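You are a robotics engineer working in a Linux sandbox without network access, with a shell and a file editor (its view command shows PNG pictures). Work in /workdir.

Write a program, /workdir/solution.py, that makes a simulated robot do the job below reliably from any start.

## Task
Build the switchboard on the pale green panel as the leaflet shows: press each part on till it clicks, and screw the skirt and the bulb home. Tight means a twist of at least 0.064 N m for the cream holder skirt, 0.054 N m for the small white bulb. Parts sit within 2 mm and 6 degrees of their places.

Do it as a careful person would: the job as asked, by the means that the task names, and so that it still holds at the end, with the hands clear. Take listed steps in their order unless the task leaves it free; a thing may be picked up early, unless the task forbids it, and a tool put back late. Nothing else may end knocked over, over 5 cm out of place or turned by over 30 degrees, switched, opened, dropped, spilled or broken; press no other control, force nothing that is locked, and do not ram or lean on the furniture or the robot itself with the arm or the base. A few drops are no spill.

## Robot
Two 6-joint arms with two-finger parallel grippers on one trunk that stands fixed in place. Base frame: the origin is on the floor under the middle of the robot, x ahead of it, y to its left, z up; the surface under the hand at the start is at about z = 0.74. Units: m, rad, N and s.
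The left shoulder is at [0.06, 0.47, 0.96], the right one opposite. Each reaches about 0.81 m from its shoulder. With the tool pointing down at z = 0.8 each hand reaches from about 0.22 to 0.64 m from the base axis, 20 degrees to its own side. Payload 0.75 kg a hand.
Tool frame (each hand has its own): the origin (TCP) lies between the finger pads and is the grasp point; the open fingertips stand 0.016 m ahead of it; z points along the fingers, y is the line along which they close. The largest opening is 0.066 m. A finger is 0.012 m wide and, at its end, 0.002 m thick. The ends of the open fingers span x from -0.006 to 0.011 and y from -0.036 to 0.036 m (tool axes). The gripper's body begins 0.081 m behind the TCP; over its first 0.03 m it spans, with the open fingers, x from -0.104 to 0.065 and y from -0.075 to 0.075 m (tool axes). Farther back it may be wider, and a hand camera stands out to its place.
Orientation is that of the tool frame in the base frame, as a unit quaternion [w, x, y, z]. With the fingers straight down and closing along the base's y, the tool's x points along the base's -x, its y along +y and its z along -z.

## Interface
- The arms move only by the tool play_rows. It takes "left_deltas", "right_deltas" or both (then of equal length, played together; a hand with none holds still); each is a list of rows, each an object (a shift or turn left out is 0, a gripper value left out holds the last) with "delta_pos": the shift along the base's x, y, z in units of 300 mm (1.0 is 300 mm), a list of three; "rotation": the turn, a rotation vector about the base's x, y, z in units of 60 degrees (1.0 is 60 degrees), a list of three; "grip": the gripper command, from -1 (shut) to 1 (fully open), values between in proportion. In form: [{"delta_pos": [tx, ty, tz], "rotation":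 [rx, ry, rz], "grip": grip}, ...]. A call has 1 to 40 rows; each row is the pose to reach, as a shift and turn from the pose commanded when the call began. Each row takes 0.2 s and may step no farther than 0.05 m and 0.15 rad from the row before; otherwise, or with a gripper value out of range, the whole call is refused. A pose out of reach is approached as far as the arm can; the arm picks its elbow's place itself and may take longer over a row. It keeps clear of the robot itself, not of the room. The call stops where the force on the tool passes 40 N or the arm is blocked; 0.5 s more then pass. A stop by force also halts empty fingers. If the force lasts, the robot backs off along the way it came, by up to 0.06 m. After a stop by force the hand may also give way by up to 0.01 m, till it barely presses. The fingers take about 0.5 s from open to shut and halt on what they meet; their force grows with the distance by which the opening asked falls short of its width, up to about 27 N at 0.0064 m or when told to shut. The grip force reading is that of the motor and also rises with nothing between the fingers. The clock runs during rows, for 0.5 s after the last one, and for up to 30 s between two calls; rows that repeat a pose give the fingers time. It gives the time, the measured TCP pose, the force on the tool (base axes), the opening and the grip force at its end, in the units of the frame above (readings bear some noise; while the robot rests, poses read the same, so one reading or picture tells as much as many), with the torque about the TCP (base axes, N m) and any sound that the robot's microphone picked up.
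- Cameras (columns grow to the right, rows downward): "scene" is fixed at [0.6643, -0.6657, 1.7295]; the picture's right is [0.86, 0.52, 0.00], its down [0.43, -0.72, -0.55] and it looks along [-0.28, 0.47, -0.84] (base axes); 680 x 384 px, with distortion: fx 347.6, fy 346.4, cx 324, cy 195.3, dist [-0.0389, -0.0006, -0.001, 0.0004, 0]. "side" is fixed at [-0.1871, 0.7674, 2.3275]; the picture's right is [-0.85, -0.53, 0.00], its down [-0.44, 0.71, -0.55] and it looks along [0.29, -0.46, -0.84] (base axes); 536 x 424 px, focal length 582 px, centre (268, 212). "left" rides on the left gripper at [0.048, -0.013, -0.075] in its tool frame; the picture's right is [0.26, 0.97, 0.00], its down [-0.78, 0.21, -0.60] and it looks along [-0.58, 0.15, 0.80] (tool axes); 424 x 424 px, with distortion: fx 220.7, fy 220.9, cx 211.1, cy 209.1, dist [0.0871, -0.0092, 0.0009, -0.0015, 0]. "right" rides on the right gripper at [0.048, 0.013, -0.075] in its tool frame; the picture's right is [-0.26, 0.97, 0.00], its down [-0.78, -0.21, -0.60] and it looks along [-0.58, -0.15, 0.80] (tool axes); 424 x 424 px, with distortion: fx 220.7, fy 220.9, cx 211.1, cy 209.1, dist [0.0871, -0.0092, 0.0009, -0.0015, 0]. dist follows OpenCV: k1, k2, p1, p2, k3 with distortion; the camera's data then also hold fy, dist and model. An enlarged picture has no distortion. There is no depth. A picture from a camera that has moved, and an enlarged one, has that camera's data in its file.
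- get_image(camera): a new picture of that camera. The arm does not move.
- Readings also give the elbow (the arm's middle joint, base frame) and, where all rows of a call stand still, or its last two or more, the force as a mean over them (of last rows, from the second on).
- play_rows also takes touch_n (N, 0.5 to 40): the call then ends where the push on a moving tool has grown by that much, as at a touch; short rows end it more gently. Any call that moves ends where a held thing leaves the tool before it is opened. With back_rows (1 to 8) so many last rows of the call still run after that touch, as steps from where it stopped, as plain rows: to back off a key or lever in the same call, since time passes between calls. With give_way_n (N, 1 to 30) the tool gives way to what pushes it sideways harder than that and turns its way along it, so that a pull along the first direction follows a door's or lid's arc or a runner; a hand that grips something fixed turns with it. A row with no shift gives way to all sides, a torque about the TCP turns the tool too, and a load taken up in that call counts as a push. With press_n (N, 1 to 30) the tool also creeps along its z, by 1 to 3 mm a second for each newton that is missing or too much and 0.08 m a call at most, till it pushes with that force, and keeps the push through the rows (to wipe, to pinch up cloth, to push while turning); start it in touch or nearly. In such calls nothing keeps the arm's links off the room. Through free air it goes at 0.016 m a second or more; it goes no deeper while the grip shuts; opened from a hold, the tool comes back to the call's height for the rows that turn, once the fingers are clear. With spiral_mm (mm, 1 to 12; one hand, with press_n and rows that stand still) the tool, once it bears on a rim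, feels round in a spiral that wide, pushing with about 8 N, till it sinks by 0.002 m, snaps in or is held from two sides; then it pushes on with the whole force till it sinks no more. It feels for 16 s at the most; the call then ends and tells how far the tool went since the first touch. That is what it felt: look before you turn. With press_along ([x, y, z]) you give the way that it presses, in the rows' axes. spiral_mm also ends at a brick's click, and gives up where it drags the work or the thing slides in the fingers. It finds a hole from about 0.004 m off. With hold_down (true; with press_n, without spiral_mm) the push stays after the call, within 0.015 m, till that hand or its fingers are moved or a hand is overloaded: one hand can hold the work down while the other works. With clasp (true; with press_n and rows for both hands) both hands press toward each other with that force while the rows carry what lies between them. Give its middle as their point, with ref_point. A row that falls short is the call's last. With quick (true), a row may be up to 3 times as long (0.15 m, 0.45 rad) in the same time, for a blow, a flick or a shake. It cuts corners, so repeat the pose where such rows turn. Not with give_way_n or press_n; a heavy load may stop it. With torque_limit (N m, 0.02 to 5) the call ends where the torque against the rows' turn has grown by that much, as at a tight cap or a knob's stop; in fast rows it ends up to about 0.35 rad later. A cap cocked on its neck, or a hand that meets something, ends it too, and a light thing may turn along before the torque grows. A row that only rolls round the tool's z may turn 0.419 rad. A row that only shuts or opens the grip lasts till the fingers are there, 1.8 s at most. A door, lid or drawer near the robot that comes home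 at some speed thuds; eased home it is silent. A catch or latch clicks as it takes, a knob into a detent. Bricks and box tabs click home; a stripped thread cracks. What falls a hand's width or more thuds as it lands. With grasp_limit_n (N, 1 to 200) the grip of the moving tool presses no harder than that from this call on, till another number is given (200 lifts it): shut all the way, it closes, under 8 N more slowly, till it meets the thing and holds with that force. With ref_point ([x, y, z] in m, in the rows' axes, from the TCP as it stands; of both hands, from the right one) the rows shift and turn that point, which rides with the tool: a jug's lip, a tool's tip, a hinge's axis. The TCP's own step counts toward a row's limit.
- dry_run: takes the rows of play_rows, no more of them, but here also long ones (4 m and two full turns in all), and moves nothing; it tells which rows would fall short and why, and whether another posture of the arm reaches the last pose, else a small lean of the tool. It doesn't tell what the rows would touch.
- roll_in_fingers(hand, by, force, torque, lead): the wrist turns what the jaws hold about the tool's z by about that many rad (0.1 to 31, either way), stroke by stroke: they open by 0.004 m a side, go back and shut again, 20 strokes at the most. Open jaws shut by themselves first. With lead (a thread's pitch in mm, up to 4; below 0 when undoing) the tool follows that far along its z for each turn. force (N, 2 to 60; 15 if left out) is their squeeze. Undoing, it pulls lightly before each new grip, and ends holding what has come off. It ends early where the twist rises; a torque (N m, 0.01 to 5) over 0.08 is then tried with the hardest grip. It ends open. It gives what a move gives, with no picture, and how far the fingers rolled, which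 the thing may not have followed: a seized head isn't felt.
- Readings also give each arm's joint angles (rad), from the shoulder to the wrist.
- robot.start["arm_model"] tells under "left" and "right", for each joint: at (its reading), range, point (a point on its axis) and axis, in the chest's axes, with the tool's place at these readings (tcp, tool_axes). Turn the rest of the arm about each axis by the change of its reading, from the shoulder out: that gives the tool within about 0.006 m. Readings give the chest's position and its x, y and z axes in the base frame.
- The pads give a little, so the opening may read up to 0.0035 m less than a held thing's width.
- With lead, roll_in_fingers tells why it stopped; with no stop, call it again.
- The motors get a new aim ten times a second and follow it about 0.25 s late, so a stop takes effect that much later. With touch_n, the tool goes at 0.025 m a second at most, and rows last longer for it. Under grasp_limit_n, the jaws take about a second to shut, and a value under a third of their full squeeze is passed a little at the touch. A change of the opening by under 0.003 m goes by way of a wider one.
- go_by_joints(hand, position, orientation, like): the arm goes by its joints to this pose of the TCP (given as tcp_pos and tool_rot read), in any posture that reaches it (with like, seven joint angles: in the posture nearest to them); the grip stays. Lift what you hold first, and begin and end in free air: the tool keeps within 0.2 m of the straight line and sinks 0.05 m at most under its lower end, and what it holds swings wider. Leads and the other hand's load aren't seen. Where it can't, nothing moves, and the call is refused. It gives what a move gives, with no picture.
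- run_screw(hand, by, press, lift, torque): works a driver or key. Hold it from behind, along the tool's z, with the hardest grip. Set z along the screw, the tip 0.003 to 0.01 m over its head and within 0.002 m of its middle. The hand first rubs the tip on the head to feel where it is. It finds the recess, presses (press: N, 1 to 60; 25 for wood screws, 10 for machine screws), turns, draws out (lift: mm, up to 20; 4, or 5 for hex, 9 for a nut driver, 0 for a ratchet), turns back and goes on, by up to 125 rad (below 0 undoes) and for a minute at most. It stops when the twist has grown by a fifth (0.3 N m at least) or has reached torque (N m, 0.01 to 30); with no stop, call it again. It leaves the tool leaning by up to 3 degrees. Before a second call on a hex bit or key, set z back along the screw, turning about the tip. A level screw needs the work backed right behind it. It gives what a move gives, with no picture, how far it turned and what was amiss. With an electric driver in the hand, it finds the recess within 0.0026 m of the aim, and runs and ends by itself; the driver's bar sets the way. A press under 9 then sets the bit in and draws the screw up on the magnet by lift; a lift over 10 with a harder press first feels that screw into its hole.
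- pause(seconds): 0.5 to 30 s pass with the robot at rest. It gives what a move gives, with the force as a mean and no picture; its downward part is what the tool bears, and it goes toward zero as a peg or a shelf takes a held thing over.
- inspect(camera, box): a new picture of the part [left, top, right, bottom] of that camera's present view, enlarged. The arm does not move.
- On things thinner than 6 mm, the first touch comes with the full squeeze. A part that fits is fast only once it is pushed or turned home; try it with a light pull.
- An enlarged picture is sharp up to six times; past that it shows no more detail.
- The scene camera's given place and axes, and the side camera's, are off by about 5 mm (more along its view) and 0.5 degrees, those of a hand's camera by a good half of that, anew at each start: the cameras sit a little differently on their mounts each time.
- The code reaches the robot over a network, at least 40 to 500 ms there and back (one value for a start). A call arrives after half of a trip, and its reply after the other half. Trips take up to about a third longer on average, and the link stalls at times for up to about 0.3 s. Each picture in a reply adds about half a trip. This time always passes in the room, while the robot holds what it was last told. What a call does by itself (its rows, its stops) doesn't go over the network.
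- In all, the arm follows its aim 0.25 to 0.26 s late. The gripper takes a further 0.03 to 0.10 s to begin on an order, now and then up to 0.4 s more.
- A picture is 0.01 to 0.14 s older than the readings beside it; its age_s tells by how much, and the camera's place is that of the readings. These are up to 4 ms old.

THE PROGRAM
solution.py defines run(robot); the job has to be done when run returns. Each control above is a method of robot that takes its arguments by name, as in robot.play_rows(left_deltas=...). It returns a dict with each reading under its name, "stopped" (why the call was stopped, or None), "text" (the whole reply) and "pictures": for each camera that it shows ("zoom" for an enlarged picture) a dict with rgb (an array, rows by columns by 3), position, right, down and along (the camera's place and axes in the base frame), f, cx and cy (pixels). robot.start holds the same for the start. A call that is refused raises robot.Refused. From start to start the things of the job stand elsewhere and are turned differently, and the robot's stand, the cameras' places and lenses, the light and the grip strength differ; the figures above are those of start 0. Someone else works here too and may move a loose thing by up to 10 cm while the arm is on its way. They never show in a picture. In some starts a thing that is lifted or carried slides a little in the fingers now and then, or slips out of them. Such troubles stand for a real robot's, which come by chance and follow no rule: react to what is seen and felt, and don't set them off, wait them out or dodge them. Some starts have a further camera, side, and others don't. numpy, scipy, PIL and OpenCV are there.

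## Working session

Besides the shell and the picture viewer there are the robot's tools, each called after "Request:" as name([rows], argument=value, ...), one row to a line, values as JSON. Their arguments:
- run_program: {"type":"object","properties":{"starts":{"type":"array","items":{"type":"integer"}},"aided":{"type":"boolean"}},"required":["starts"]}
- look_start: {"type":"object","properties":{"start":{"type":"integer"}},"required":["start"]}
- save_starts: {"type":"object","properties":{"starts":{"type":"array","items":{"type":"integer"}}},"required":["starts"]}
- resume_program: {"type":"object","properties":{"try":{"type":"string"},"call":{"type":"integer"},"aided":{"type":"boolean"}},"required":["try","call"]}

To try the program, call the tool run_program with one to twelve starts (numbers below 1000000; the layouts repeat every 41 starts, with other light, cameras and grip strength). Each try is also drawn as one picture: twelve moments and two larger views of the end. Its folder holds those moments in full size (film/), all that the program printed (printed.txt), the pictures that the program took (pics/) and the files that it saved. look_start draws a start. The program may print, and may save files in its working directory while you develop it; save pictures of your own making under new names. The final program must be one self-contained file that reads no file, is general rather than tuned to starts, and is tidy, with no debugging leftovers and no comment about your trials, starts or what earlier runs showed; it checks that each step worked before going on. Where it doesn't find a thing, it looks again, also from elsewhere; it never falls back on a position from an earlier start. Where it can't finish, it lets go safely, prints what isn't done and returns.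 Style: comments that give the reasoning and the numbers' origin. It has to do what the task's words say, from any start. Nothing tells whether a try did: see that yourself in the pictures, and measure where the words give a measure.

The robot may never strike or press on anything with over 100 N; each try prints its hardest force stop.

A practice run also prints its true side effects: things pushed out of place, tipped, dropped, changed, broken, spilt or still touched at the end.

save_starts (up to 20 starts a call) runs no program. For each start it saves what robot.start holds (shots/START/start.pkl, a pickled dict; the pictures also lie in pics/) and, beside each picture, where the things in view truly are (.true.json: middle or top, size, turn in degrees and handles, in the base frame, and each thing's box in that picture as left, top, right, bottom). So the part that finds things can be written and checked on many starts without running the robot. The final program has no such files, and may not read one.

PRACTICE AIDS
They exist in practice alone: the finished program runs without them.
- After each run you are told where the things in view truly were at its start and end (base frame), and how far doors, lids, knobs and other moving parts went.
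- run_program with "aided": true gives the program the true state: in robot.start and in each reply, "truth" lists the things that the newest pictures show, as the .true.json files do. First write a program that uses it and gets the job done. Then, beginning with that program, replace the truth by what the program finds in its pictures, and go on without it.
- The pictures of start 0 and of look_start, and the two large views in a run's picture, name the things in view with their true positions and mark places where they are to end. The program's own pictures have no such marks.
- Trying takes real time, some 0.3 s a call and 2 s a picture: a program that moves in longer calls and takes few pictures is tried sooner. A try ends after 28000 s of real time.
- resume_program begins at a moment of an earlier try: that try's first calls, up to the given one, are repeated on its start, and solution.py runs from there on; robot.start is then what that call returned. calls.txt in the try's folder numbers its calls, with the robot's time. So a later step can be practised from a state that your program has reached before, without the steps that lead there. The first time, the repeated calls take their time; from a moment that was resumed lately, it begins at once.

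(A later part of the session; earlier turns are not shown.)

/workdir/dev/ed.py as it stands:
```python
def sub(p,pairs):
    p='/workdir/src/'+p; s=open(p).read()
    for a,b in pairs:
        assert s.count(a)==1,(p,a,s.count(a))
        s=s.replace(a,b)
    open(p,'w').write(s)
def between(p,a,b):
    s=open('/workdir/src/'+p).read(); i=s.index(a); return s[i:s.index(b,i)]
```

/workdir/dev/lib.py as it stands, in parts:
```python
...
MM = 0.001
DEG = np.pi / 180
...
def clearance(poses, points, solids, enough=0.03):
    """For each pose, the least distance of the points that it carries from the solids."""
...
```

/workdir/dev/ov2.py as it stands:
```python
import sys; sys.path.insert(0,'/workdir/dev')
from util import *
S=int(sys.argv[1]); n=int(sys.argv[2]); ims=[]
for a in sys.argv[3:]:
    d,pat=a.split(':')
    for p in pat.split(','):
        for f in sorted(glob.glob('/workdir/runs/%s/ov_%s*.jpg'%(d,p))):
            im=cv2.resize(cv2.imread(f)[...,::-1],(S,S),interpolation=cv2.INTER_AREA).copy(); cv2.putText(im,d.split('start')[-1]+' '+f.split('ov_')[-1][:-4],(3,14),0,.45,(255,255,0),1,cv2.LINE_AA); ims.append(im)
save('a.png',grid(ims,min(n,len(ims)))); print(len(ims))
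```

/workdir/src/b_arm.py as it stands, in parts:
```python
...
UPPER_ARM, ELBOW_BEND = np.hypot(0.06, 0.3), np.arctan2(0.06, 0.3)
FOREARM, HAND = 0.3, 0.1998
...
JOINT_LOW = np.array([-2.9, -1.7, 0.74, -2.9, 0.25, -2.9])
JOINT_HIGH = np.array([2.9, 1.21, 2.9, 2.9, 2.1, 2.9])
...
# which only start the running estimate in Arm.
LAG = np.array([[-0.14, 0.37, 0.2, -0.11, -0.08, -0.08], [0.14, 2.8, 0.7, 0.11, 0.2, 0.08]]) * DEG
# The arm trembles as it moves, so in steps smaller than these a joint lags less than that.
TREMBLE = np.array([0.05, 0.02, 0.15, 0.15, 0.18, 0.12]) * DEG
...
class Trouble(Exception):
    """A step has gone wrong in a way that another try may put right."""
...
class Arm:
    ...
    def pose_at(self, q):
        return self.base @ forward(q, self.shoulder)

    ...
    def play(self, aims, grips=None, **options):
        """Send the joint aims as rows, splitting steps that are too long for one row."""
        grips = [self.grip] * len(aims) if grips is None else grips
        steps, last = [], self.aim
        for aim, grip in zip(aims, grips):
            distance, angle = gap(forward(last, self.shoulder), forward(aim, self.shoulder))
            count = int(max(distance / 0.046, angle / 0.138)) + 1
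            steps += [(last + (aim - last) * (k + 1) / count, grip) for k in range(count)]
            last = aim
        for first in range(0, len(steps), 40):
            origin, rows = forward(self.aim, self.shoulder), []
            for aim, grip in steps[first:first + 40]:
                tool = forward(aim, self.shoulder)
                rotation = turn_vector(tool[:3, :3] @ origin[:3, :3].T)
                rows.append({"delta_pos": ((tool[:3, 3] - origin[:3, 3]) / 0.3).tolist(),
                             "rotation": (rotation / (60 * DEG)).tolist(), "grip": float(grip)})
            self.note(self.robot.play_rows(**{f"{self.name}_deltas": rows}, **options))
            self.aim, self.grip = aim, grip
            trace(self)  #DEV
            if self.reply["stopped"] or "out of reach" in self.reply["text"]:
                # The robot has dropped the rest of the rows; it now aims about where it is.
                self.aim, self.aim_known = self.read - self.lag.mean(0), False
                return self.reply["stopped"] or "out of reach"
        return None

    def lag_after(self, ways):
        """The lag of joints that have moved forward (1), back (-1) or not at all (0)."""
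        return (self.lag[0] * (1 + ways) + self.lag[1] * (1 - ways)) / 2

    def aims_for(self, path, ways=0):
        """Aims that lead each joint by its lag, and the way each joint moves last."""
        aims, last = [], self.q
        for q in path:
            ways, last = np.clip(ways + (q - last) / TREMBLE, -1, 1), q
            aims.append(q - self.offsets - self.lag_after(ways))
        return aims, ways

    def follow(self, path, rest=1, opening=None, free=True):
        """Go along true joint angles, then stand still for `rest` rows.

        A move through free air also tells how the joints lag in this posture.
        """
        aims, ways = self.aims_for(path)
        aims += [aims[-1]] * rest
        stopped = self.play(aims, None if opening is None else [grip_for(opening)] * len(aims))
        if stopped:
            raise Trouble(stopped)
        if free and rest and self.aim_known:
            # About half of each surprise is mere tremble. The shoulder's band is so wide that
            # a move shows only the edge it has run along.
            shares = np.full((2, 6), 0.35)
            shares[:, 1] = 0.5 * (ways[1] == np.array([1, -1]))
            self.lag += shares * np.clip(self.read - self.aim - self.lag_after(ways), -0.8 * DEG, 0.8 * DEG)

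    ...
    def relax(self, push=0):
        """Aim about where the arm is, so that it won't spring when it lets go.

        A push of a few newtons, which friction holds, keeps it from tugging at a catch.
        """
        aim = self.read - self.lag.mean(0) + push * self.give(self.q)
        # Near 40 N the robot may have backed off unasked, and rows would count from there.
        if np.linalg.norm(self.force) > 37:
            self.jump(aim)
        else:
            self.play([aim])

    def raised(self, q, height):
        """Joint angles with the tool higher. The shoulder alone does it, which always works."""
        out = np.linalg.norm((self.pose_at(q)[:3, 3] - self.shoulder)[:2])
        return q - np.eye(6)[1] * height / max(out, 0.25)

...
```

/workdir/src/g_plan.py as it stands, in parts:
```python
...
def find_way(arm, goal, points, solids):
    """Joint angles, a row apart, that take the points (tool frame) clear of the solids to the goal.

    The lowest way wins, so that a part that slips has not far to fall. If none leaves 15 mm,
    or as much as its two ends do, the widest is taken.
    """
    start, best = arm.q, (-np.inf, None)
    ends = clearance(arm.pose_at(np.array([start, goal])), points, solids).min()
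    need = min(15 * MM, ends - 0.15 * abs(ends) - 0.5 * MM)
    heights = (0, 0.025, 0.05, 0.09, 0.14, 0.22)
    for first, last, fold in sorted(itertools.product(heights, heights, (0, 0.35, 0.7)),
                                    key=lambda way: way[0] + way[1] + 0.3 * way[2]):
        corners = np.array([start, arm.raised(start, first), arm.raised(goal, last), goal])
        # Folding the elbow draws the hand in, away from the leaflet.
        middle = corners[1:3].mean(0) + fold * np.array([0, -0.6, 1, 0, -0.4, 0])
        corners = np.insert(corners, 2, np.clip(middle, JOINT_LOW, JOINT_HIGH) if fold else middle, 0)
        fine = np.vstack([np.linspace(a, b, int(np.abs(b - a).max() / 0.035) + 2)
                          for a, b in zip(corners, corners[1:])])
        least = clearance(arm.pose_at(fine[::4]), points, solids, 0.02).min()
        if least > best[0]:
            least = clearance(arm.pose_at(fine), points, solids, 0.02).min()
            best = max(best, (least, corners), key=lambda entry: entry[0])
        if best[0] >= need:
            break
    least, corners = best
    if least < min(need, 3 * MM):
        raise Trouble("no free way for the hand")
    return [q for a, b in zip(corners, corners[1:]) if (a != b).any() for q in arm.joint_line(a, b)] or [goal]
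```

```bash
cd /workdir && cat src/f_find.py; sed -n 60,125p src/a_geometry.py
```

```text
# ---------------------------------------------------------------------------------------------
# Finding parts by their colours
# ---------------------------------------------------------------------------------------------

# Colours as (log green, log red/green, log blue/green), counted from those of the board's wood,
# which takes out exposure and colour cast. Each has its middle on faces that look up, and its
# spread: to the dark side (shade), to the bright side, and in hue.
GROUNDS = {"board": ((0, 0, 0), (0.55, 0.2, 0.05)), "table": ((-0.21, -0.4, 0.15), (0.55, 0.25, 0.06)),
           "panel": ((0.39, -0.24, 0.2), (0.5, 0.12, 0.04)), "cup": ((-0.25, 0.1, -0.05), (0.6, 0.15, 0.05))}
PAINTS = {"black": ((-0.9, -0.14, 0.25), (1.2, 0.3, 0.1)), "white": ((0.45, -0.13, 0.22), (0.5, 0.3, 0.06)),
          "grey": ((0.25, -0.16, 0.26), (0.5, 0.25, 0.06)), "cream": ((0.44, -0.1, 0.14), (0.45, 0.3, 0.05)),
          "brown": ((-0.6, 0.27, -0.05), (0.7, 0.3, 0.08)), "red": ((-0.9, 1.05, 0.12), (0.9, 0.5, 0.3)),
          "blue": ((-0.05, -0.58, 0.65), (0.6, 0.3, 0.15)), "steel": ((-0.05, -0.12, 0.22), (0.5, 0.5, 0.08)),
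          "brass": ((0.2, 0.12, -0.45), (0.7, 0.4, 0.2))}
# Paints that make up one blob, and the main colours of the parts that such a blob may be.
FAMILIES = ((("black", "steel"), ("black",)), (("brown",), ("brown",)), (("red",), ("red",)),
            (("white", "grey", "cream", "blue", "brass"), ("white", "grey", "cream", "steel")))


def likeness(colours, middle, spread):
    off = colours - np.array(middle, np.float32)
    light = off[..., 0] / np.where(off[..., 0] < 0, spread[0], spread[1])
    return np.exp(-0.5 * (light ** 2 + (off[..., 1] ** 2 + off[..., 2] ** 2) / spread[2] ** 2))


def paint_odds(view, room):
    """For each paint a half-size map: 1 where a pixel has it, -1 where not, 0 where unknown."""
    logs = np.log(cv2.resize(view.rgb.astype(np.float32), None, fx=0.5, fy=0.5,
                             interpolation=cv2.INTER_AREA) + 4)
    colours = np.dstack([logs[..., 1], logs[..., 0] - logs[..., 1], logs[..., 2] - logs[..., 1]])
    pixels = np.moveaxis(np.indices(logs.shape[:2])[::-1], 0, -1).reshape(-1, 2) * 2 + 0.5
    ground = view.on_level(pixels, BOARD_Z)
    local = carry(inverse(room.panel), ground)[:, :2]
    known = ((local > TABLE_CORNERS[0]) & (local < TABLE_CORNERS[1])).all(1)
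    # The leaflet's foot is lower than the board, so the rays are followed farther.
    known &= ~hidden(view.on_level(pixels, BOARD_Z - 20 * MM), view.eye, np.vstack([view.screens, room.screens()]))
    known, near, expected = known.reshape(logs.shape[:2]), {}, np.zeros_like(colours)
    fixtures = room.fixtures()
    for name in ("table", "board", "panel"):
        flat = np.c_[ground[:, :2], np.full(len(ground), fixtures[name].pose[2, 3])]
        beyond = fixtures[name].distance(flat).reshape(known.shape)
        expected[beyond < 0], near[name] = GROUNDS[name][0], beyond < 25 * MM
    near["cup"] = near["board"]
    # The light's own colour is what most of the ground agrees on; it may drift over the picture.
    surplus = colours - expected
    cast = np.median(surplus[known], 0) if known.any() else np.zeros(3, np.float32)
    for reach in (80, 80, 30):
        weight = (likeness(surplus - cast, (0, 0, 0), (0.25, 0.25, 0.06)) * known).astype(np.float32)
        total = cv2.blur(np.dstack([surplus * weight[..., None], weight]), (2 * reach + 1,) * 2)
        cast = (total[..., :3] + 0.02 * cast) / (total[..., 3:] + 0.02)
    colours -= cast
    bare = np.max([likeness(colours, *GROUNDS[name]) * near[name] for name in GROUNDS], 0) + 0.04
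    odds = [0.6 * likeness(colours, *PAINTS[name]) for name in PAINTS]
    return np.array([(paint - bare) / (paint + bare) * known for paint in odds], np.float32)


def paint_gain(shape, poses, views):
    """For each view and pose, the area in which the picture has the shape's paints, less the rest.

    Glare can make a part look like wood in one view, so what speaks against it counts a tenth.
    """
    paints = np.array([list(PAINTS).index(colour) for colour in shape.spot_colours])
    # Sides take on the colour of the ground, so they count half.
    trust = 0.75 + 0.25 * np.clip(2 * poses[:, 2, :3] @ shape.spot_normals.T - 1, -1, 1)
    points, gains = carry(poses, shape.spots), []
    for view in views:
        toward = ((view.eye - poses[:, :3, 3])[:, None] @ poses[:, :3, :3])[:, 0]
        sizes = shape.spot_sizes[(toward @ DIRECTIONS.T).argmax(1)]
        pixels = view.project(points)[0]
        column, row = np.moveaxis((np.clip(pixels, 0, view.size - 1) / 2).astype(int), -1, 0)
        gains.append((sizes * trust * view.odds[paints, row, column] * view.contains(pixels)).sum(1))
    return np.maximum(gains, 0.1 * np.array(gains))


def resting(shape, rotations, places, room):
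    """Poses with the shape's middle over the places (x, y) and its lowest point on the floor."""
    heights = (shape.corners - shape.middle) @ rotations[:, 2].T
    middles = np.c_[places, np.zeros(len(places))]
    middles[:, 2] = room.floor(middles) - heights.min(0)
    return frame(rotations, middles - rotations @ shape.middle)


def paint_search(kind, rest, spots, views, room, rng):
    """The best pose by paint for one way of lying, with the middle near one of the spots (x, y)."""
    count = 80 if kind.shape.rounded and rest[2, 2] ** 2 > 0.9 else 260
    # A guess is x, y, yaw, and two small tilts.
    guesses = np.c_[spots[rng.integers(len(spots), size=count)], rng.uniform(-np.pi, np.pi, count),
                    np.zeros((count, 2))]
    for spread in (1, 0.6, 0.35, 0):
        rotations = spin(2, guesses[:, 2]) @ spin(0, guesses[:, 3]) @ spin(1, guesses[:, 4]) @ rest
        poses = resting(kind.shape, rotations, guesses[:, :2], room)
        gains = paint_gain(kind.shape, poses, views).mean(0) * (1 - 0.3 * (guesses[:, 3:] ** 2).sum(1))
        best = np.argsort(-gains)[:5]
        jitter = rng.normal(size=(60, 5)) * [3 * MM, 3 * MM, 0.2, 0.15, 0.15] * spread
        guesses = np.vstack([guesses[best], np.repeat(guesses[best], 12, 0) + jitter])
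    return gains[best[0]], poses[best[0]]


def lying_doubt(shift, rise, tilt, yaw):
    return np.diag([shift * MM, shift * MM, rise * MM, tilt * DEG, tilt * DEG, yaw * DEG]) ** 2


def refine(kind, pose, views, room, blurs=(2.5, 2, 1.5, 1.2, 1, 0.7, 0.5, 0.4)):
    """Fit a loose part to the edges: flat on its floor, unless a tilted pose fits plainly better."""
    shape, screens = kind.shape, [np.vstack([v.screens, room.screens()]) for v in views]
    free, free_share = fit(shape, pose, views, lying_doubt(5, 4, 14, 15), screens, blurs)
    up = free[2, :3]
    turned = (np.array(kind.rests)[:, None] @ kind.turns[:, :3, :3])[:, :, 2].reshape(-1, 3)
    level = turned[(turned @ up).argmax()]
    if shape.rounded:
        level = np.r_[unit(up[:2]) * np.linalg.norm(level[:2]), level[2]]
    righting = unit(np.cross(level, up)) * angle_between(level, up)
    middle = carry(free, shape.middle[None])
    flat = resting(shape, (free[:3, :3] @ turn(righting))[None], middle[:, :2], room)[0]
    # Near the board's edge, the part may be on either level.
    rises = np.unique(room.floor(square(middle, 7 * MM, 7 * MM))) - room.floor(middle)
    flat, flat_share = max((fit(shape, shifted(flat, rise * UP), views, lying_doubt(5, 1.2, 0.5, 15), screens,
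                                blurs[2:]) for rise in rises), key=lambda entry: entry[1])
    return (free, free_share) if free_share > flat_share + 0.04 else (flat, flat_share)


def views_on(point, views, most=3):
    """Those of the views that show the point, the most central first."""
    showing = [(np.abs(v.project(point)[0] - v.size / 2).max(), k) for k, v in enumerate(views)
               if v.shows(point[None])]
    return [views[k] for _, k in sorted(showing)[:most]]


def right_way_round(bush, views):
    """A bush's two ends differ only in their bevels, by half a millimetre, which takes a finer fit."""
    shape = bush.kind.shape
    return max(bush.pose, bush.pose @ frame(spin(0, np.pi), 2 * shape.middle), key=lambda pose: fit(
        shape, pose, views, lying_doubt(1, 1, 2, 2), blurs=(0.5, 0.35, 0.25, 0.15, 0.15))[1] + 0.01 * pose[2, 2])


def identify(spots, area, names, views, room, kinds, rng):
    """The thing that best explains a blob whose pixels lie over the spots, or None."""
    def judge(name, pose):
        shape = kinds[name].shape
        pose, share = refine(kinds[name], pose, views, room)
        gains = paint_gain(shape, pose[None], views)
        purity = gains.max() / shape.spot_sizes.sum(1).mean()
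        outlines = [shape.outline(carry(inverse(pose), view.eye[None])[0]) for view in views]
        detail = sum(shape.edge_lengths[ids] @ marks for ids, marks in outlines)
        # A plain side fits wherever one with a hollow does, so more edges explained count for more.
        # Most parts stand upright, which decides between poses that look alike.
        return (gains.mean() * share ** 2 * detail ** 0.5 * (1 + 0.06 * pose[2, 2]),
                Thing(name, kinds[name], pose, share * min(purity / 0.4, 1)))

    tries = []
    for name in names:
        kind = kinds[name]
        if 0.25 * area < kind.shape.spot_sizes.sum(1).max() < 9 * area:
            tries += [(*paint_search(kind, rest, spots, views, room, rng), name) for rest in kind.rests]
    tries.sort(key=lambda entry: -entry[0])
    judged = [judge(name, pose) for gain, pose, name in tries[:7] if gain > max(0.6 * tries[0][0], 0)]
    if not judged:
        return None
    best = max(judged, key=lambda entry: entry[0])[1]
    if 0.15 < best.quality < 0.5:
        # A poor fit may be a part that lies tipped, on the board's edge or on something else.
        for tip in turn(20 * DEG * spin(2, np.arange(4) * np.pi / 2)[:, 0] @ room.panel[:3, :3].T):
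            judged.append(judge(best.name, frame(tip, best.middle - tip @ best.middle) @ best.pose))
        best = max(judged, key=lambda entry: entry[0])[1]
    if best.name == "bush":
        best.pose = right_way_round(best, views)
    return best


def blobs(view, paints):
    """Pixels (of the full picture) of each patch that has one of the paints."""
    odds = view.odds[[list(PAINTS).index(paint) for paint in paints]].max(0)
    mask = (cv2.GaussianBlur(odds, (0, 0), 1.2) > 0.25).astype(np.uint8)
    for contour in cv2.findContours(mask, cv2.RETR_EXTERNAL, cv2.CHAIN_APPROX_SIMPLE)[0]:
        filled = cv2.drawContours(np.zeros_like(mask), [contour], 0, 1, -1)
        yield np.argwhere(filled)[:, ::-1] * 2 + 0.5


def find_things(views, room, kinds, rng, near=None, within=np.inf):
    """The parts in the views that the room doesn't hold yet, optionally only those near a point."""
    patches, found = [], room.loose()
    known = len(found)
    for view in views:
        view.odds = paint_odds(view, room)
        for paints, colours in FAMILIES:
            names = [name for name, kind in kinds.items() if kind.colour in colours]
            patches += [(view, pixels, names) for pixels in blobs(view, paints)]
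    # A second round takes up what is left of blobs in which two parts touch.
    for view, pixels, names in sorted(patches, key=lambda patch: -len(patch[1])) * 2:
        whole = len(pixels)
        for thing in found:
            hull = cv2.convexHull(view.project(thing.corners)[0].astype(np.float32))
            cover = cv2.fillConvexPoly(np.zeros(view.size[::-1], np.uint8), hull.astype(np.int32), 1)
            cover = cv2.dilate(cover, np.ones((7, 7), np.uint8))
            pixels = pixels[cover[pixels[:, 1].astype(int), pixels[:, 0].astype(int)] == 0]
        points = view.on_level(pixels, BOARD_Z + 12 * MM)
        if near is not None:
            points = points[np.linalg.norm((points - near)[:, :2], axis=1) < within]
        if len(points) < 8:
            continue
        middle = points.mean(0)
        area = len(points) * (2 * np.linalg.norm(middle - view.eye) / view.f) ** 2
        # The smallest part, a bush, shows 150 square mm. A found part leaves a fringe of its blob.
        if area < (60 if len(points) > 0.15 * whole else 200) * MM ** 2:
            continue
        chosen = [view] + [v for v in views_on(middle, views) if v is not view][:2]
        spots = middle + (points - middle) * rng.uniform(0, 1, (len(points), 1))
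        spots = spots[:, :2] + rng.normal(size=(len(spots), 2)) * 3 * MM
        thing = identify(spots, area, names, chosen, room, kinds, rng)
        if thing and thing.quality > 0.2 and not any(overlap(thing, other) for other in found):
            found.append(thing)
    return found[known:]


def overlap(a, b):
    """Whether two things claim the same room."""
    return any(solid.distance(carry(one.pose, one.kind.shape.spots)).min() < -5 * MM
               or solid.distance(one.middle) < 0
               for one, other in ((a, b), (b, a)) for solid in other.kind.solids(other.pose))


def find_leaflet(views, panel):
    """The leaflet's pose from its edges, or None."""
    fits = [fit(LEAFLET, leaflet_pose(panel, yaw * DEG, aside * MM), views, lying_doubt(15, 2, 1.5, 5),
                blurs=(10, 8, 6, 6, 4, 3, 2, 1, 0.7))
            for yaw in (-4.5, 0, 4.5) for aside in (-45, -22, 0, 22, 45)]
    pose, share = max(fits, key=lambda entry: entry[1])
    log('leaflet %.2f' % share, (pose - panel)[:3, 3] * 1e3)  #DEV
    return pose if share > 0.7 else None


def shifted(t, offset):
    return frame(t[..., :3, :3], t[..., :3, 3] + offset)


def unit(v):
    v = np.asarray(v, float)
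    return v / np.maximum(np.linalg.norm(v, axis=-1, keepdims=True), 1e-12)


def angle_between(a, b):
    return np.arccos(np.clip(np.sum(unit(a) * unit(b), -1), -1, 1))


def gap(a, b):
    """Distance and angle from one pose to another."""
    return (np.linalg.norm(a[:3, 3] - b[:3, 3]),
            np.linalg.norm(turn_vector(a[:3, :3] @ b[:3, :3].T)))


def blend(a, b, share):
    rotation = turn(share * turn_vector(b[:3, :3] @ a[:3, :3].T)) @ a[:3, :3]
    return frame(rotation, a[:3, 3] + share * (b[:3, 3] - a[:3, 3]))


def camera_pose(picture):
    u, _, vt = np.linalg.svd(np.array([picture[k] for k in ("right", "down", "along")]).T)
    return frame(u @ vt, picture["position"])


class View:
    """An enlarged picture (these have no distortion) with the pose of its camera."""

    def __init__(self, picture, pose):
        self.rgb = np.asarray(picture["rgb"])
        self.f = float(picture["f"])
        self.centre = np.array([picture["cx"], picture["cy"]], float)
        self.size = np.array(self.rgb.shape[1::-1])
        self.pose = pose

    @property
    def eye(self):
        return self.pose[:3, 3]

    def project(self, points):
        """Pixels and depths of points in the base frame."""
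        c = (points - self.eye) @ self.pose[:3, :3]
        depth = np.maximum(c[..., 2], 1e-4)
        return c[..., :2] * (self.f / depth)[..., None] + self.centre, depth

    def contains(self, pixels, margin=0):
        return ((pixels >= margin) & (pixels <= self.size - 1 - margin)).all(-1)

    def shows(self, points):
        """Whether all the points are in the picture, and none is behind a finger."""
        return self.contains(self.project(points)[0], 4).all() and not hidden(points, self.eye, self.screens).any()

    def rays(self, pixels):
        flat = (np.asarray(pixels, float) - self.centre) / self.f
        return np.concatenate([flat, np.ones_like(flat[..., :1])], -1) @ self.pose[:3, :3].T

    def on_level(self, pixels, z):
        """Where the pixels' rays meet the level plane at height z."""
        rays = self.rays(pixels)
        return self.eye + rays * ((z - self.eye[2]) / np.minimum(rays[..., 2], -1e-6))[..., None]
```

```bash
cd /workdir && awk '/===== 3 /{p=1} p' runs/027_start8/log.txt | cut -c1-220 | head -90
```

```text
===== 3 ('white carrier', 'white base')
    044_see white carrier 180 q0.85 (345 440)
    045_see
  plan left total 19.4  pinch [ 0.   0.  15.5] lean 38 in part 142 w 44 open 55
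    046_lying share 0.81 [-0.43  0.22 -0.04]
  at [ 0.72 -0.49  0.78] [-2.   1.4  6.3]
  shut 42.6
    047_held share 0.80 w 42.6 [ 0.05 -0.77  0.96] [ 0.   -0.27 -0.12]
  place: direct inf via 17.6 (15.7) drop 0 [0.41 0.35 0.76] up 0.0
    048_held share 0.76 w 42.6 [-0.28  0.01  0.48] [-0.08 -0.77  0.06]
  down [ 0.48 -0.23 -0.19] [-4.9  1.9 10. ]
    049_see white carrier 96 q0.51 (415 359)
    050_see
  plan left total 15.8  pinch [ 0.    5.13 22.  ] lean 51 in part 45 w 44 open 55
    051_lying share 0.60 [ 2.39  6.91 -0.87]
  at [ 0.02 -0.33 -0.66] [ 2.2 -1.4  3.3]
  shut 42.6
    wide 0.44 -> 0.76
    052_held share 0.76 w 42.6 [-5.28  0.26  0.43] [0.17 3.26 0.3 ]
  place: direct 8.6 via 12.8 (12.0) drop 0 [0.41 0.35 0.75] up 1.0
    053_held share 0.65 w 42.6 [ 0.27  0.13 -0.36] [ 0.11 -0.59 -0.04]
    054_panel share 0.62 [-1.12 -0.49 -0.31] [ 0.24  0.36 -0.24]
     near [-0.79 -0.9  18.3 ] [ 0.35 -0.02 -0.57] [ 5.2 -1.4  4.7] 42.6 []
    055_held share 0.71 w 42.6 [ 0.03 -0.09 -0.12] [-0.    0.29  0.04]
    056_panel share 0.67 [-0.99 -0.67 -0.22] [ 0.31  0.32 -0.29]
     step [-0.99 -0.07 16.63] [ 0.17  0.22 -0.38] [-4.3  1.8  4.5] 42.6 []
     step [-0.28 -0.62 14.91] [-0.07 -0.01 -0.16] [ 4.  -1.9  4.8] 42.6 []
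     mouth [-0.28 -0.62 14.91] [-0.07 -0.01 -0.16] [ 4.  -1.9  4.8] 42.6 []
     in0 [ 0.1   1.05 11.22] [ 0.12  0.18 -0.16] [-6.4  4.6  4.9] 42.6 []
     in0 [-0.05  1.25  6.88] [ 0.1   0.24 -0.06] [-6.   4.5  5. ] 42.6 []
     F3 [-1.39  1.44 -4.91] [ 0.08  0.41 -0.18] [10.7 -6.5  5.4]
     F6 [-1.23  1.41 -5.11] [ 0.    0.29 -0.31] [-2.2  0.7 12.5]
     F9 [-1.08  1.23 -5.37] [-0.12  0.04 -0.33] [ 9.3 -5.3 14.7]
     F12 [-0.86  0.93 -6.06] [-0.09  0.06 -0.26] [-1.7 -0.3 17.5]
     F15 [-0.85  0.93 -6.42] [-0.29 -0.05 -0.16] [15.6 -9.7 19.3]
     F18 [-0.46  0.78 -6.98] [-0.33 -0.18 -0.04] [ 21.4 -12.1  23. ]
     relaxed [-0.28  2.21  0.69] [-0.19  0.03 -0.17] [-1.3  0.4  5. ] 42.7 []
    057_panel share 0.55 [-0.25 -0.09  0.03] [ 0.32  0.11 -0.07]
    058_seated share 0.43 [-0.1  -0.04 -0.4 ] [-0.04  0.14  0.04]
    tips [ 2.08 -4.21  9.58] [ 17.7 -14.5  12.6]
     F3 [-0.82 -0.4   0.01] [-0.01 -0.   -0.01] [ 3.8 -5.6  9.6]
     F6 [-1.74 -1.21 -0.46] [-0.17  0.1  -0.22] [ 12.9 -11.1  14.2]
     F9 [-4.36 -3.39 -1.2 ] [-0.01  0.2  -0.5 ] [ 11.8 -11.3  17.3]
     F12 [-6.55 -4.17 -1.91] [ 0.04  0.56 -0.74] [-12.1   2.9  18. ]
     F15 [-7.5  -3.7  -5.48] [ 0.45  0.68 -0.78] [ 1.9 -4.7 23.3]
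     F18 [-7.61 -3.8  -5.77] [ 0.45  0.68 -0.78] [ 7.  -9.8 28. ]
     F21 [-7.73 -4.18 -6.29] [ 0.49  0.62 -1.02] [ 16.1 -17.2  30.2]
    059_panel share 0.48 [ 0.15  0.23 -0.52] [-0.1  -0.49 -0.07]
    060_seated share 0.32 [0.11 0.15 0.71] [-1.45 -0.53  0.5 ]
  at [ 3.39 -1.41  9.73] [-5.1  7.7 18.6]
  TROUBLE Trouble the fingers have met something secure>press_again>come_down
    061_again share 0.53 [0.71 0.03 0.16]
    062_see 
    063_see
    064_panel share 0.58 [-0.5  -0.16 -0.37] [ 0.06  0.   -0.05]
    065_seated share 0.35 [ 0.15 -0.01 -1.12] [-1.19  1.81  1.11]
    tips [-1.32 -7.74  7.82] [  6.7 -15.6  15.8]
     F3 [-0.58 -1.06 -0.77] [-0.23  0.02 -0.09] [  5.2 -12.2  13.1]
     F6 [-3.07 -1.72 -5.85] [-0.17  0.14 -0.39] [ 15.  -21.   16.5]
     F9 [-3.83 -2.71 -6.96] [-0.27  0.04 -0.56] [ 10.4 -18.7  18.8]
     F12 [-4.6  -3.21 -7.85] [-0.3   0.17 -0.82] [-5.2 -2.  20.5]
     F15 [-5.08 -3.7  -8.33] [-0.37  0.17 -0.6 ] [-9.6  3.3 24.4]
     F18 [-5.79 -4.11 -8.63] [-0.38  0.17 -0.61] [-0.7 -5.9 27.4]
     F21 [-6.35 -4.33 -9.14] [-0.25  0.28 -0.56] [-2.1 -5.2 29.9]
    066_panel share 0.51 [-0.2   0.71 -0.53] [-0.22 -0.5  -0.13]
    067_seated share 0.21 [-0.08 -0.07  1.9 ] [ 0.64 -1.    0.72]
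  TROUBLE Missing the white carrier is not in its seat as it should be secure>press_again>see_seated
    068_again share 0.51 [-0.52  1.    0.13]
    069_see 
    070_see
    071_panel share 0.50 [-0.23 -0.46 -0.37] [0.13 0.1  0.05]
    072_seated share 0.21 [-0.04 -0.16  4.41] [ 1.12 -0.1   0.03]
  TROUBLE Missing the white carrier is not in its seat as it should be secure>push_home>see_seated
    073_again share 0.51 [ 0.03  0.1  -0.32]
    074_see 
    075_see
leaflet 0.96 [ 250.8  -117.16  -18.4 ]
    076_survey regulator 0 q0.62 (644 -189); holder 15 q0.62 (666 -367); cover 0 q0.52 (542 -407); skirt 0 q0.59 (481 -228); outlet base 0 q0.56 (566 -207); bulb 1 q0.85 (473 -375); switch 0 q0.62 (387 181); brown carrie
leaflet 0.95 [ 250.61 -117.49  -17.83]
    077_survey regulator 0 q0.67 (643 -189); outlet base 1 q0.47 (566 -208); holder 15 q0.62 (666 -367); cover 0 q0.56 (542 -407); bulb 0 q0.70 (473 -375); switch 0 q0.60 (633 263); skirt 0 q0.52 (481 -228); switch 1 q0.
leaflet 0.92 [ 250.66 -117.68  -18.47]
    078_survey regulator 0 q0.62 (644 -189); holder 15 q0.63 (666 -368); outlet base 0 q0.50 (566 -208); cover 0 q0.51 (542 -407); bulb 0 q0.73 (473 -376); brown carrier 0 q0.54 (569 315); switch 0 q0.57 (633 263); skirt
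  TROUBLE Trouble the white carrier is not to be found fetch>locate
    079_again share 0.52 [-0.03 -0.   -1.19]
    080_see holder 15 q0.65 (666 -367)
    081_see
    082_see 
    083_see
leaflet 0.95 [ 250.52 -117.45  -17.96]
    084_survey bulb 7 q0.91 (474 -377); outlet base 0 q0.39 (566 -207); regulator 0 q0.61 (644 -189); cover 0 q0.50 (542 -407); holder 15 q0.62 (666 -367); switch 0 q0.56 (442 247); skirt 0 q0.52 (481 -228); switch 0 q0.
```

```bash
cd /workdir && python3 dev/ov2.py 380 4 027_start8:049,051,052,053,055,056,058,060
```

```text
8
```

View /workdir/view/a.png

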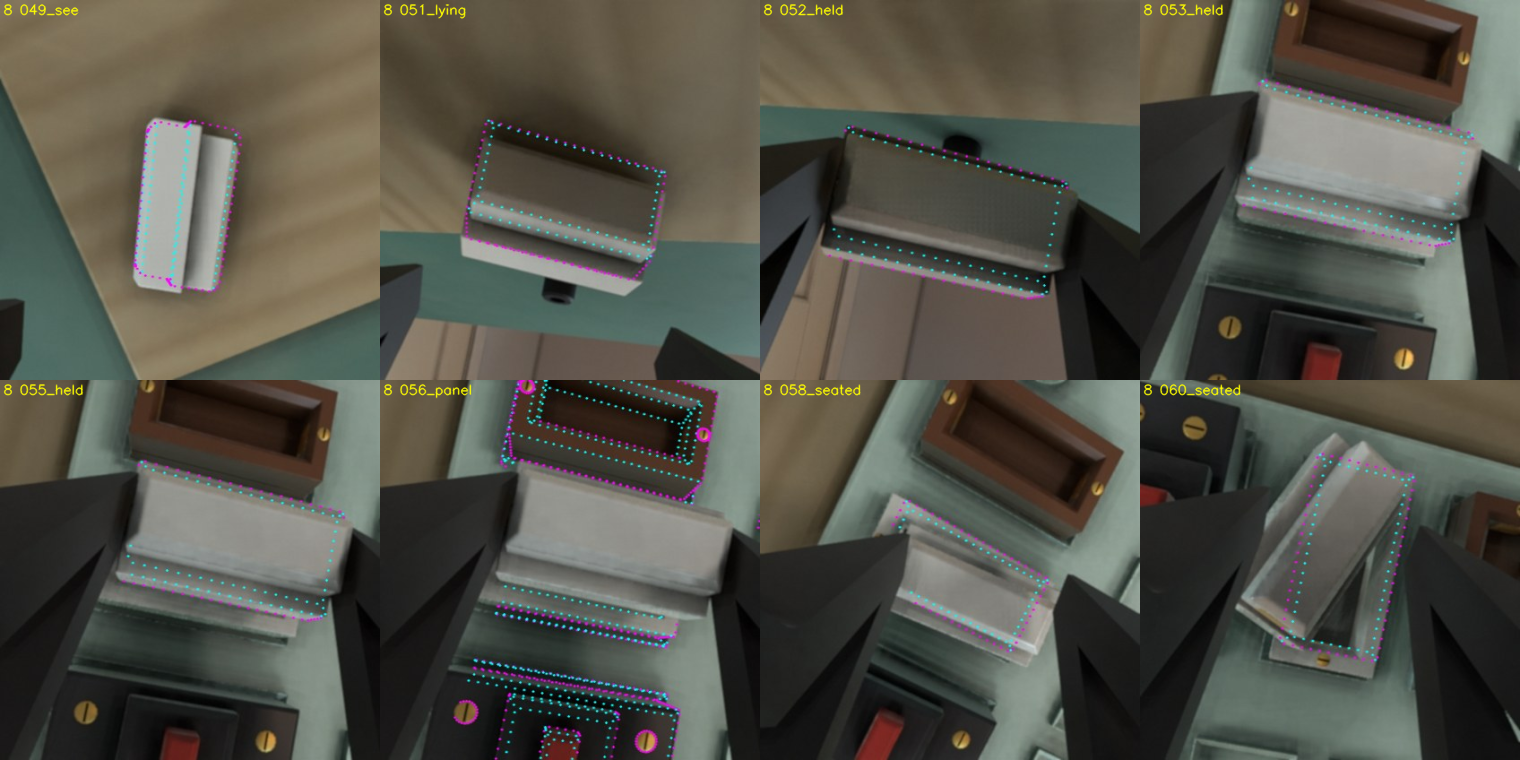

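```bash
cd /workdir && grep -h "TROUBLE" runs/02[1-7]_*/log.txt | sed -E 's/ *TROUBLE //; s/the (white|brown|lamp|outlet) [a-z]+/X/; s/the (breaker|switch|bush|regulator|knob|lens|holder|skirt|cover|bulb)/X/' | sort | uniq -c | sort -rn | head -40; grep -l "has left the fingers\|not in the fingers as it" runs/02[1-7]_*/log.txt
```

```text
     30 no grasp takes X to its seat fetch>taking>taking
     18 Trouble the seat is not to be made out fetch>press_on>line_up>see_both>see_panel
     18 Trouble no grasp takes X to its seat fetch>taking>taking
     16 X is not to be found fetch>locate
     15 Trouble X is not to be found fetch>locate
     13 Trouble X is not in the fingers fetch>take
     12 Trouble no place for X as it is held fetch>placing
     12 Trouble X does not go into its seat fetch>press_on
     11 Stuck no grasp takes X clear_spot>pick_up>taking>taking
      8 Trouble X does not go down onto its thread fetch>set_on
      8 Trouble X does not come home secure>screw_home
      8 Missing X is not in its seat as it should be secure>mend>press_again
      7 Stuck no grasp takes X fetch>pick_up>taking>taking
      6 the seat is not to be made out fetch>press_on>line_up>see_both>see_panel
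      6 the fingers miss X in its seat secure>mend>press_again
      6 X does not click secure>press_again
      6 Trouble X does not click secure>press_again
      5 the fingers have met something secure>press_again>come_down
      4 Trouble X is not where it was fetch>pick_up>take>see_lying
      3 the seat is not to be made out secure>mend>press_again>see_seated>see_panel
      3 the fingers have met something fetch>take>come_down
      3 no free way for the hand recover>find_panel_again>view_of>travel>find_way
      3 X is not where it was fetch>take>see_lying
      3 X is not in the fingers as it should be recover>see_held
      3 X does not go into its seat fetch>press_on
      3 X does not come home secure>screw_home
      2 no free way for the hand secure>mend>press_again>come_over>travel>find_way
      2 X is not to be seen in its seat secure>push_home>see_seated
      2 X is not to be seen in its seat secure>press_again>see_seated
      2 X is not to be seen in its seat secure>mend>press_again>see_seated
      2 X is not in the fingers fetch>take
      2 X does not go down onto its thread fetch>set_on
      2 Trouble X has slid in the fingers fetch>press_on>line_up>check_grasp
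      2 Missing X is not in its seat as it should be secure>screw_home>stroke
      1 the seat is not to be made out secure>screw_home>see_seated>see_panel
      1 the fingers miss X in its seat secure>press_again
      1 out of reach secure>press_again>come_over>travel
      1 out of reach fetch>locate>examine>look_round>view_of>travel
      1 no free way for the hand fetch>set_on>line_up>bring>travel>find_way
      1 no free way for the hand fetch>locate>examine>look_round>view_of>travel>find_way
runs/021_start36/log.txt
runs/023_start15/log.txt
```

```bash
cd /workdir && cat > /tmp/e.py <<'E'
exec(open('/workdir/dev/ed.py').read())
sub('b_arm.py',[("""LAG = np.array([[-0.14, 0.37, 0.2, -0.11, -0.08, -0.08], [0.14, 2.8, 0.7, 0.11, 0.2, 0.08]]) * DEG
""","""LAG = np.array([[-0.14, -0.49, 0.2, -0.11, -0.08, -0.08], [0.14, 0.27, 0.7, 0.11, 0.2, 0.08]]) * DEG
# The shoulder lags by this much more for each metre that the wrist is out from it.
LOAD_LAG = np.array([[0, 1.6, 0, 0, 0, 0], [0, 4.74, 0, 0, 0, 0]]) * DEG
"""),
("self.aim, self.aim_known = self.read - self.lag.mean(0), False","self.aim, self.aim_known = self.read - self.lag_after(0), False"),
("""    def lag_after(self, ways):
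        \"\"\"The lag of joints that have moved forward (1), back (-1) or not at all (0).\"\"\"
        return (self.lag[0] * (1 + ways) + self.lag[1] * (1 - ways)) / 2
""","""    def lag_after(self, ways, q=None):
        \"\"\"The lag of joints that have moved forward (1), back (-1) or not at all (0).\"\"\"
        _, shoulder, elbow, *_ = self.q if q is None else q
        lag = self.lag + LOAD_LAG * (UPPER_ARM * np.sin(shoulder + ELBOW_BEND) + FOREARM * np.sin(shoulder + elbow))
        return (lag[0] * (1 + ways) + lag[1] * (1 - ways)) / 2
"""),
("aims.append(q - self.offsets - self.lag_after(ways))","aims.append(q - self.offsets - self.lag_after(ways, q))"),
("shares[:, 1] = 0.5 * (ways[1] == np.array([1, -1]))","shares[:, 1] *= ways[1] == np.array([1, -1])"),
("aim = self.read - self.lag.mean(0) + push","aim = self.read - self.lag_after(0) + push")])
between('g_plan.py',"    The lowest way wins, so that","    return [q for a, b in zip(corners, corners[1:]) if (a != b)") if False else None
s=open('/workdir/src/g_plan.py').read()
a=s.index("    The lowest way wins, so that"); b=s.index("    return [q for a, b in zip(corners, corners[1:]) if (a != b)")
s=s[:a]+'''    It should keep 18 mm from them; only straight over its two ends may there be as little room
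    as there is at those. The lowest such way wins, so that a part that slips has not far to fall.
    """
    start, best = arm.q, (np.inf, 0, None)
    ends = arm.pose_at(np.array([start, goal]))
    tight = clearance(ends, points, solids)
    tight -= 0.15 * np.abs(tight) + 0.5 * MM

    def shortfall(path):
        tools = arm.pose_at(path)
        aside = np.linalg.norm(tools[:, None, :2, 3] - ends[:, :2, 3], axis=2)
        need = np.minimum((tight + 0.4 * np.maximum(aside - 12 * MM, 0)).min(1), 18 * MM)
        room = clearance(tools, points, solids, 18 * MM)
        touches = room.min() < min(*tight, 3 * MM)
        return np.linalg.norm(np.maximum(need - room, 0)) + touches, touches

    heights = (0, 0.025, 0.05, 0.09, 0.14, 0.22)
    for first, last, fold in sorted(itertools.product(heights, heights, (0, 0.35, 0.7)),
                                    key=lambda way: way[0] + way[1] + 0.3 * way[2]):
        corners = np.array([start, arm.raised(start, first), arm.raised(goal, last), goal])
        # Folding the elbow draws the hand in, away from the leaflet.
        middle = corners[1:3].mean(0) + fold * np.array([0, -0.6, 1, 0, -0.4, 0])
        corners = np.insert(corners, 2, np.clip(middle, JOINT_LOW, JOINT_HIGH) if fold else middle, 0)
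        fine = np.vstack([np.linspace(a, b, int(np.abs(b - a).max() / 0.025) + 2)
                          for a, b in zip(corners, corners[1:])])
        if shortfall(fine[::5])[0] < best[0]:
            best = min(best, (*shortfall(fine), corners), key=lambda entry: entry[0])
        if best[0] < 3 * MM:
            break
    _, touches, corners = best
    if touches:
        raise Trouble("no free way for the hand")
'''+s[b:]
open('/workdir/src/g_plan.py','w').write(s)
E
python3 /tmp/e.py; cat dev/ed.py; cat dev/sim.py; sed -n 1,60p dev/ev2.py
```

```text
def sub(p,pairs):
    p='/workdir/src/'+p; s=open(p).read()
    for a,b in pairs:
        assert s.count(a)==1,(p,a,s.count(a))
        s=s.replace(a,b)
    open(p,'w').write(s)
def between(p,a,b):
    s=open('/workdir/src/'+p).read(); i=s.index(a); return s[i:s.index(b,i)]
exec(open('/workdir/dev/why.py').read())
import copy
MSG=[]
def log(*a): MSG.append(' '.join(str(x) for x in a))
def state_of(s):
    for p in ('025_start%d/state_end.pkl','024_start%d/state_end.pkl','023_start%d/state_00.pkl'):
        if os.path.exists('/workdir/runs/'+p%s): return load(p%s)
def move(job,t,step,to_seat=True):
    seat=job.seat_pose(step); n=[]
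    for _ in range(6):
        pl=Planner(job.arms,job.room,t,seat,job.rng); MSG.clear(); _,arm,pose,grasp,w,op,rough=pl.taking(); arm.grip=1
        h=Hold(arm,t,squared(grasp,t.kind.shape,w,w-2e-3),w); arm.read=arm.joints_for(pose@grasp)-arm.offsets; n.append(arm.name[0]+('R' if 'ROUGH' in MSG[-1] else '')+'%.0f'%(angle_between((pose@grasp)[:3,2],-UP)/DEG)+':'+re.search(r'total (\S+)',MSG[-1]).group(1))
        goal,is_seat=pl.placing(h,seat if to_seat and not rough else None,not to_seat); t.pose=goal
        if is_seat: t.seated=True; t.pose=seat
        if is_seat or not to_seat: return n
    raise Trouble('loop '+str(n))
for s in map(int,sys.argv[1:]):
    job=state_of(s); t0=time.process_time(); out=[]
    have=collections.Counter(t.name for t in job.room.things); want=collections.Counter(job.wanted)
    print('##',s,'missing',dict(want-have),'extra',dict(have-want))
    if 1:
        for t,step in [(t,next(s for s in STEPS if s.part==t.name)) for t in sorted(job.room.loose(),key=lambda t:t.middle[0]) if job.is_hemmed_in(t)]:
            p=t.middle[:2]*1e3
            try: print('   early',t.name,p.round(),move(job,t,step,False))
            except Trouble as e: print('   early FAIL',t.name,p.round(),e)
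    for step in STEPS:
        ts=[t for t in job.room.loose() if t.name==step.part]
        if not ts: ts=[Thing(step.part,job.kinds[step.part],job.seat_pose(step))]; ts[0].seated=True; job.room.things+=ts; continue
        t=min(ts,key=lambda t:np.linalg.norm(t.middle-job.seat_pose(step)[:3,3])-t.quality); p=t.middle[:2]*1e3; a=angle_between(t.pose[:3,2],UP)/DEG
        try:
            n=move(job,t,step)
            if len(n)>2 or 'R' in ''.join(n) or float(n[0].split(':')[1])>22: print('  ',t.name,p.round(),'%.0f'%a,n)
        except Trouble as e:
            print('   FAIL',t.name,p.round(),'%.0f'%a,e); t.pose=job.seat_pose(step); t.seated=True
    print('   cpu %.0f'%(time.process_time()-t0),flush=True)
# offline close-look check: python3 dev/ev2.py RUN...
_n=__name__; __name__='x'
exec(open('/workdir/dev/ev.py').read())
for r in sys.argv[1:]:
    T=truth(int(r.split('start')[1])); job=load(r+'/state_00.pkl'); out=[]; qs=[]; done=set()
    fs=sorted(f.split('/')[-1] for f in glob.glob('/workdir/runs/%s/v_*_see.pkl'%r)); k=0
    while k+1<len(fs):
        if int(fs[k+1][2:5])!=int(fs[k][2:5])+1: k+=1; continue
        V=[loadview(r+'/'+f)[0] for f in fs[k:k+2]]; name=fs[k][2:5]; k+=2
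        c=V[0].on_level(V[0].size/2,.76); t=min(T,key=lambda t:np.linalg.norm(c-t['centre']))
        if np.linalg.norm(c-t['centre'])>.02 or np.linalg.norm(V[0].eye-c)>.23 or tuple(t['centre']) in done: continue
        done.add(tuple(t['centre'])); job.room.things=[]
        found=find_things(V,job.room,job.kinds,np.random.default_rng(0),np.array(t['centre']),.05)
        f=min(found,key=lambda f:np.linalg.norm(f.middle-t['centre']),default=None); n=NM[t['name']]
        if f is None or np.linalg.norm(f.middle-t['centre'])>.016: out.append('%s MISS %s'%(name,n)); continue
        qs.append(f.quality)
        if f.name!=n or abs(angle_between(f.pose[:3,2],UP)/DEG-t['tilt'])>8 or f.quality<.42: out.append('%s %s %d -> %s'%(name,n,t['tilt'],tag(f)))
    print(r,len(qs),' | '.join(out),flush=True)
```

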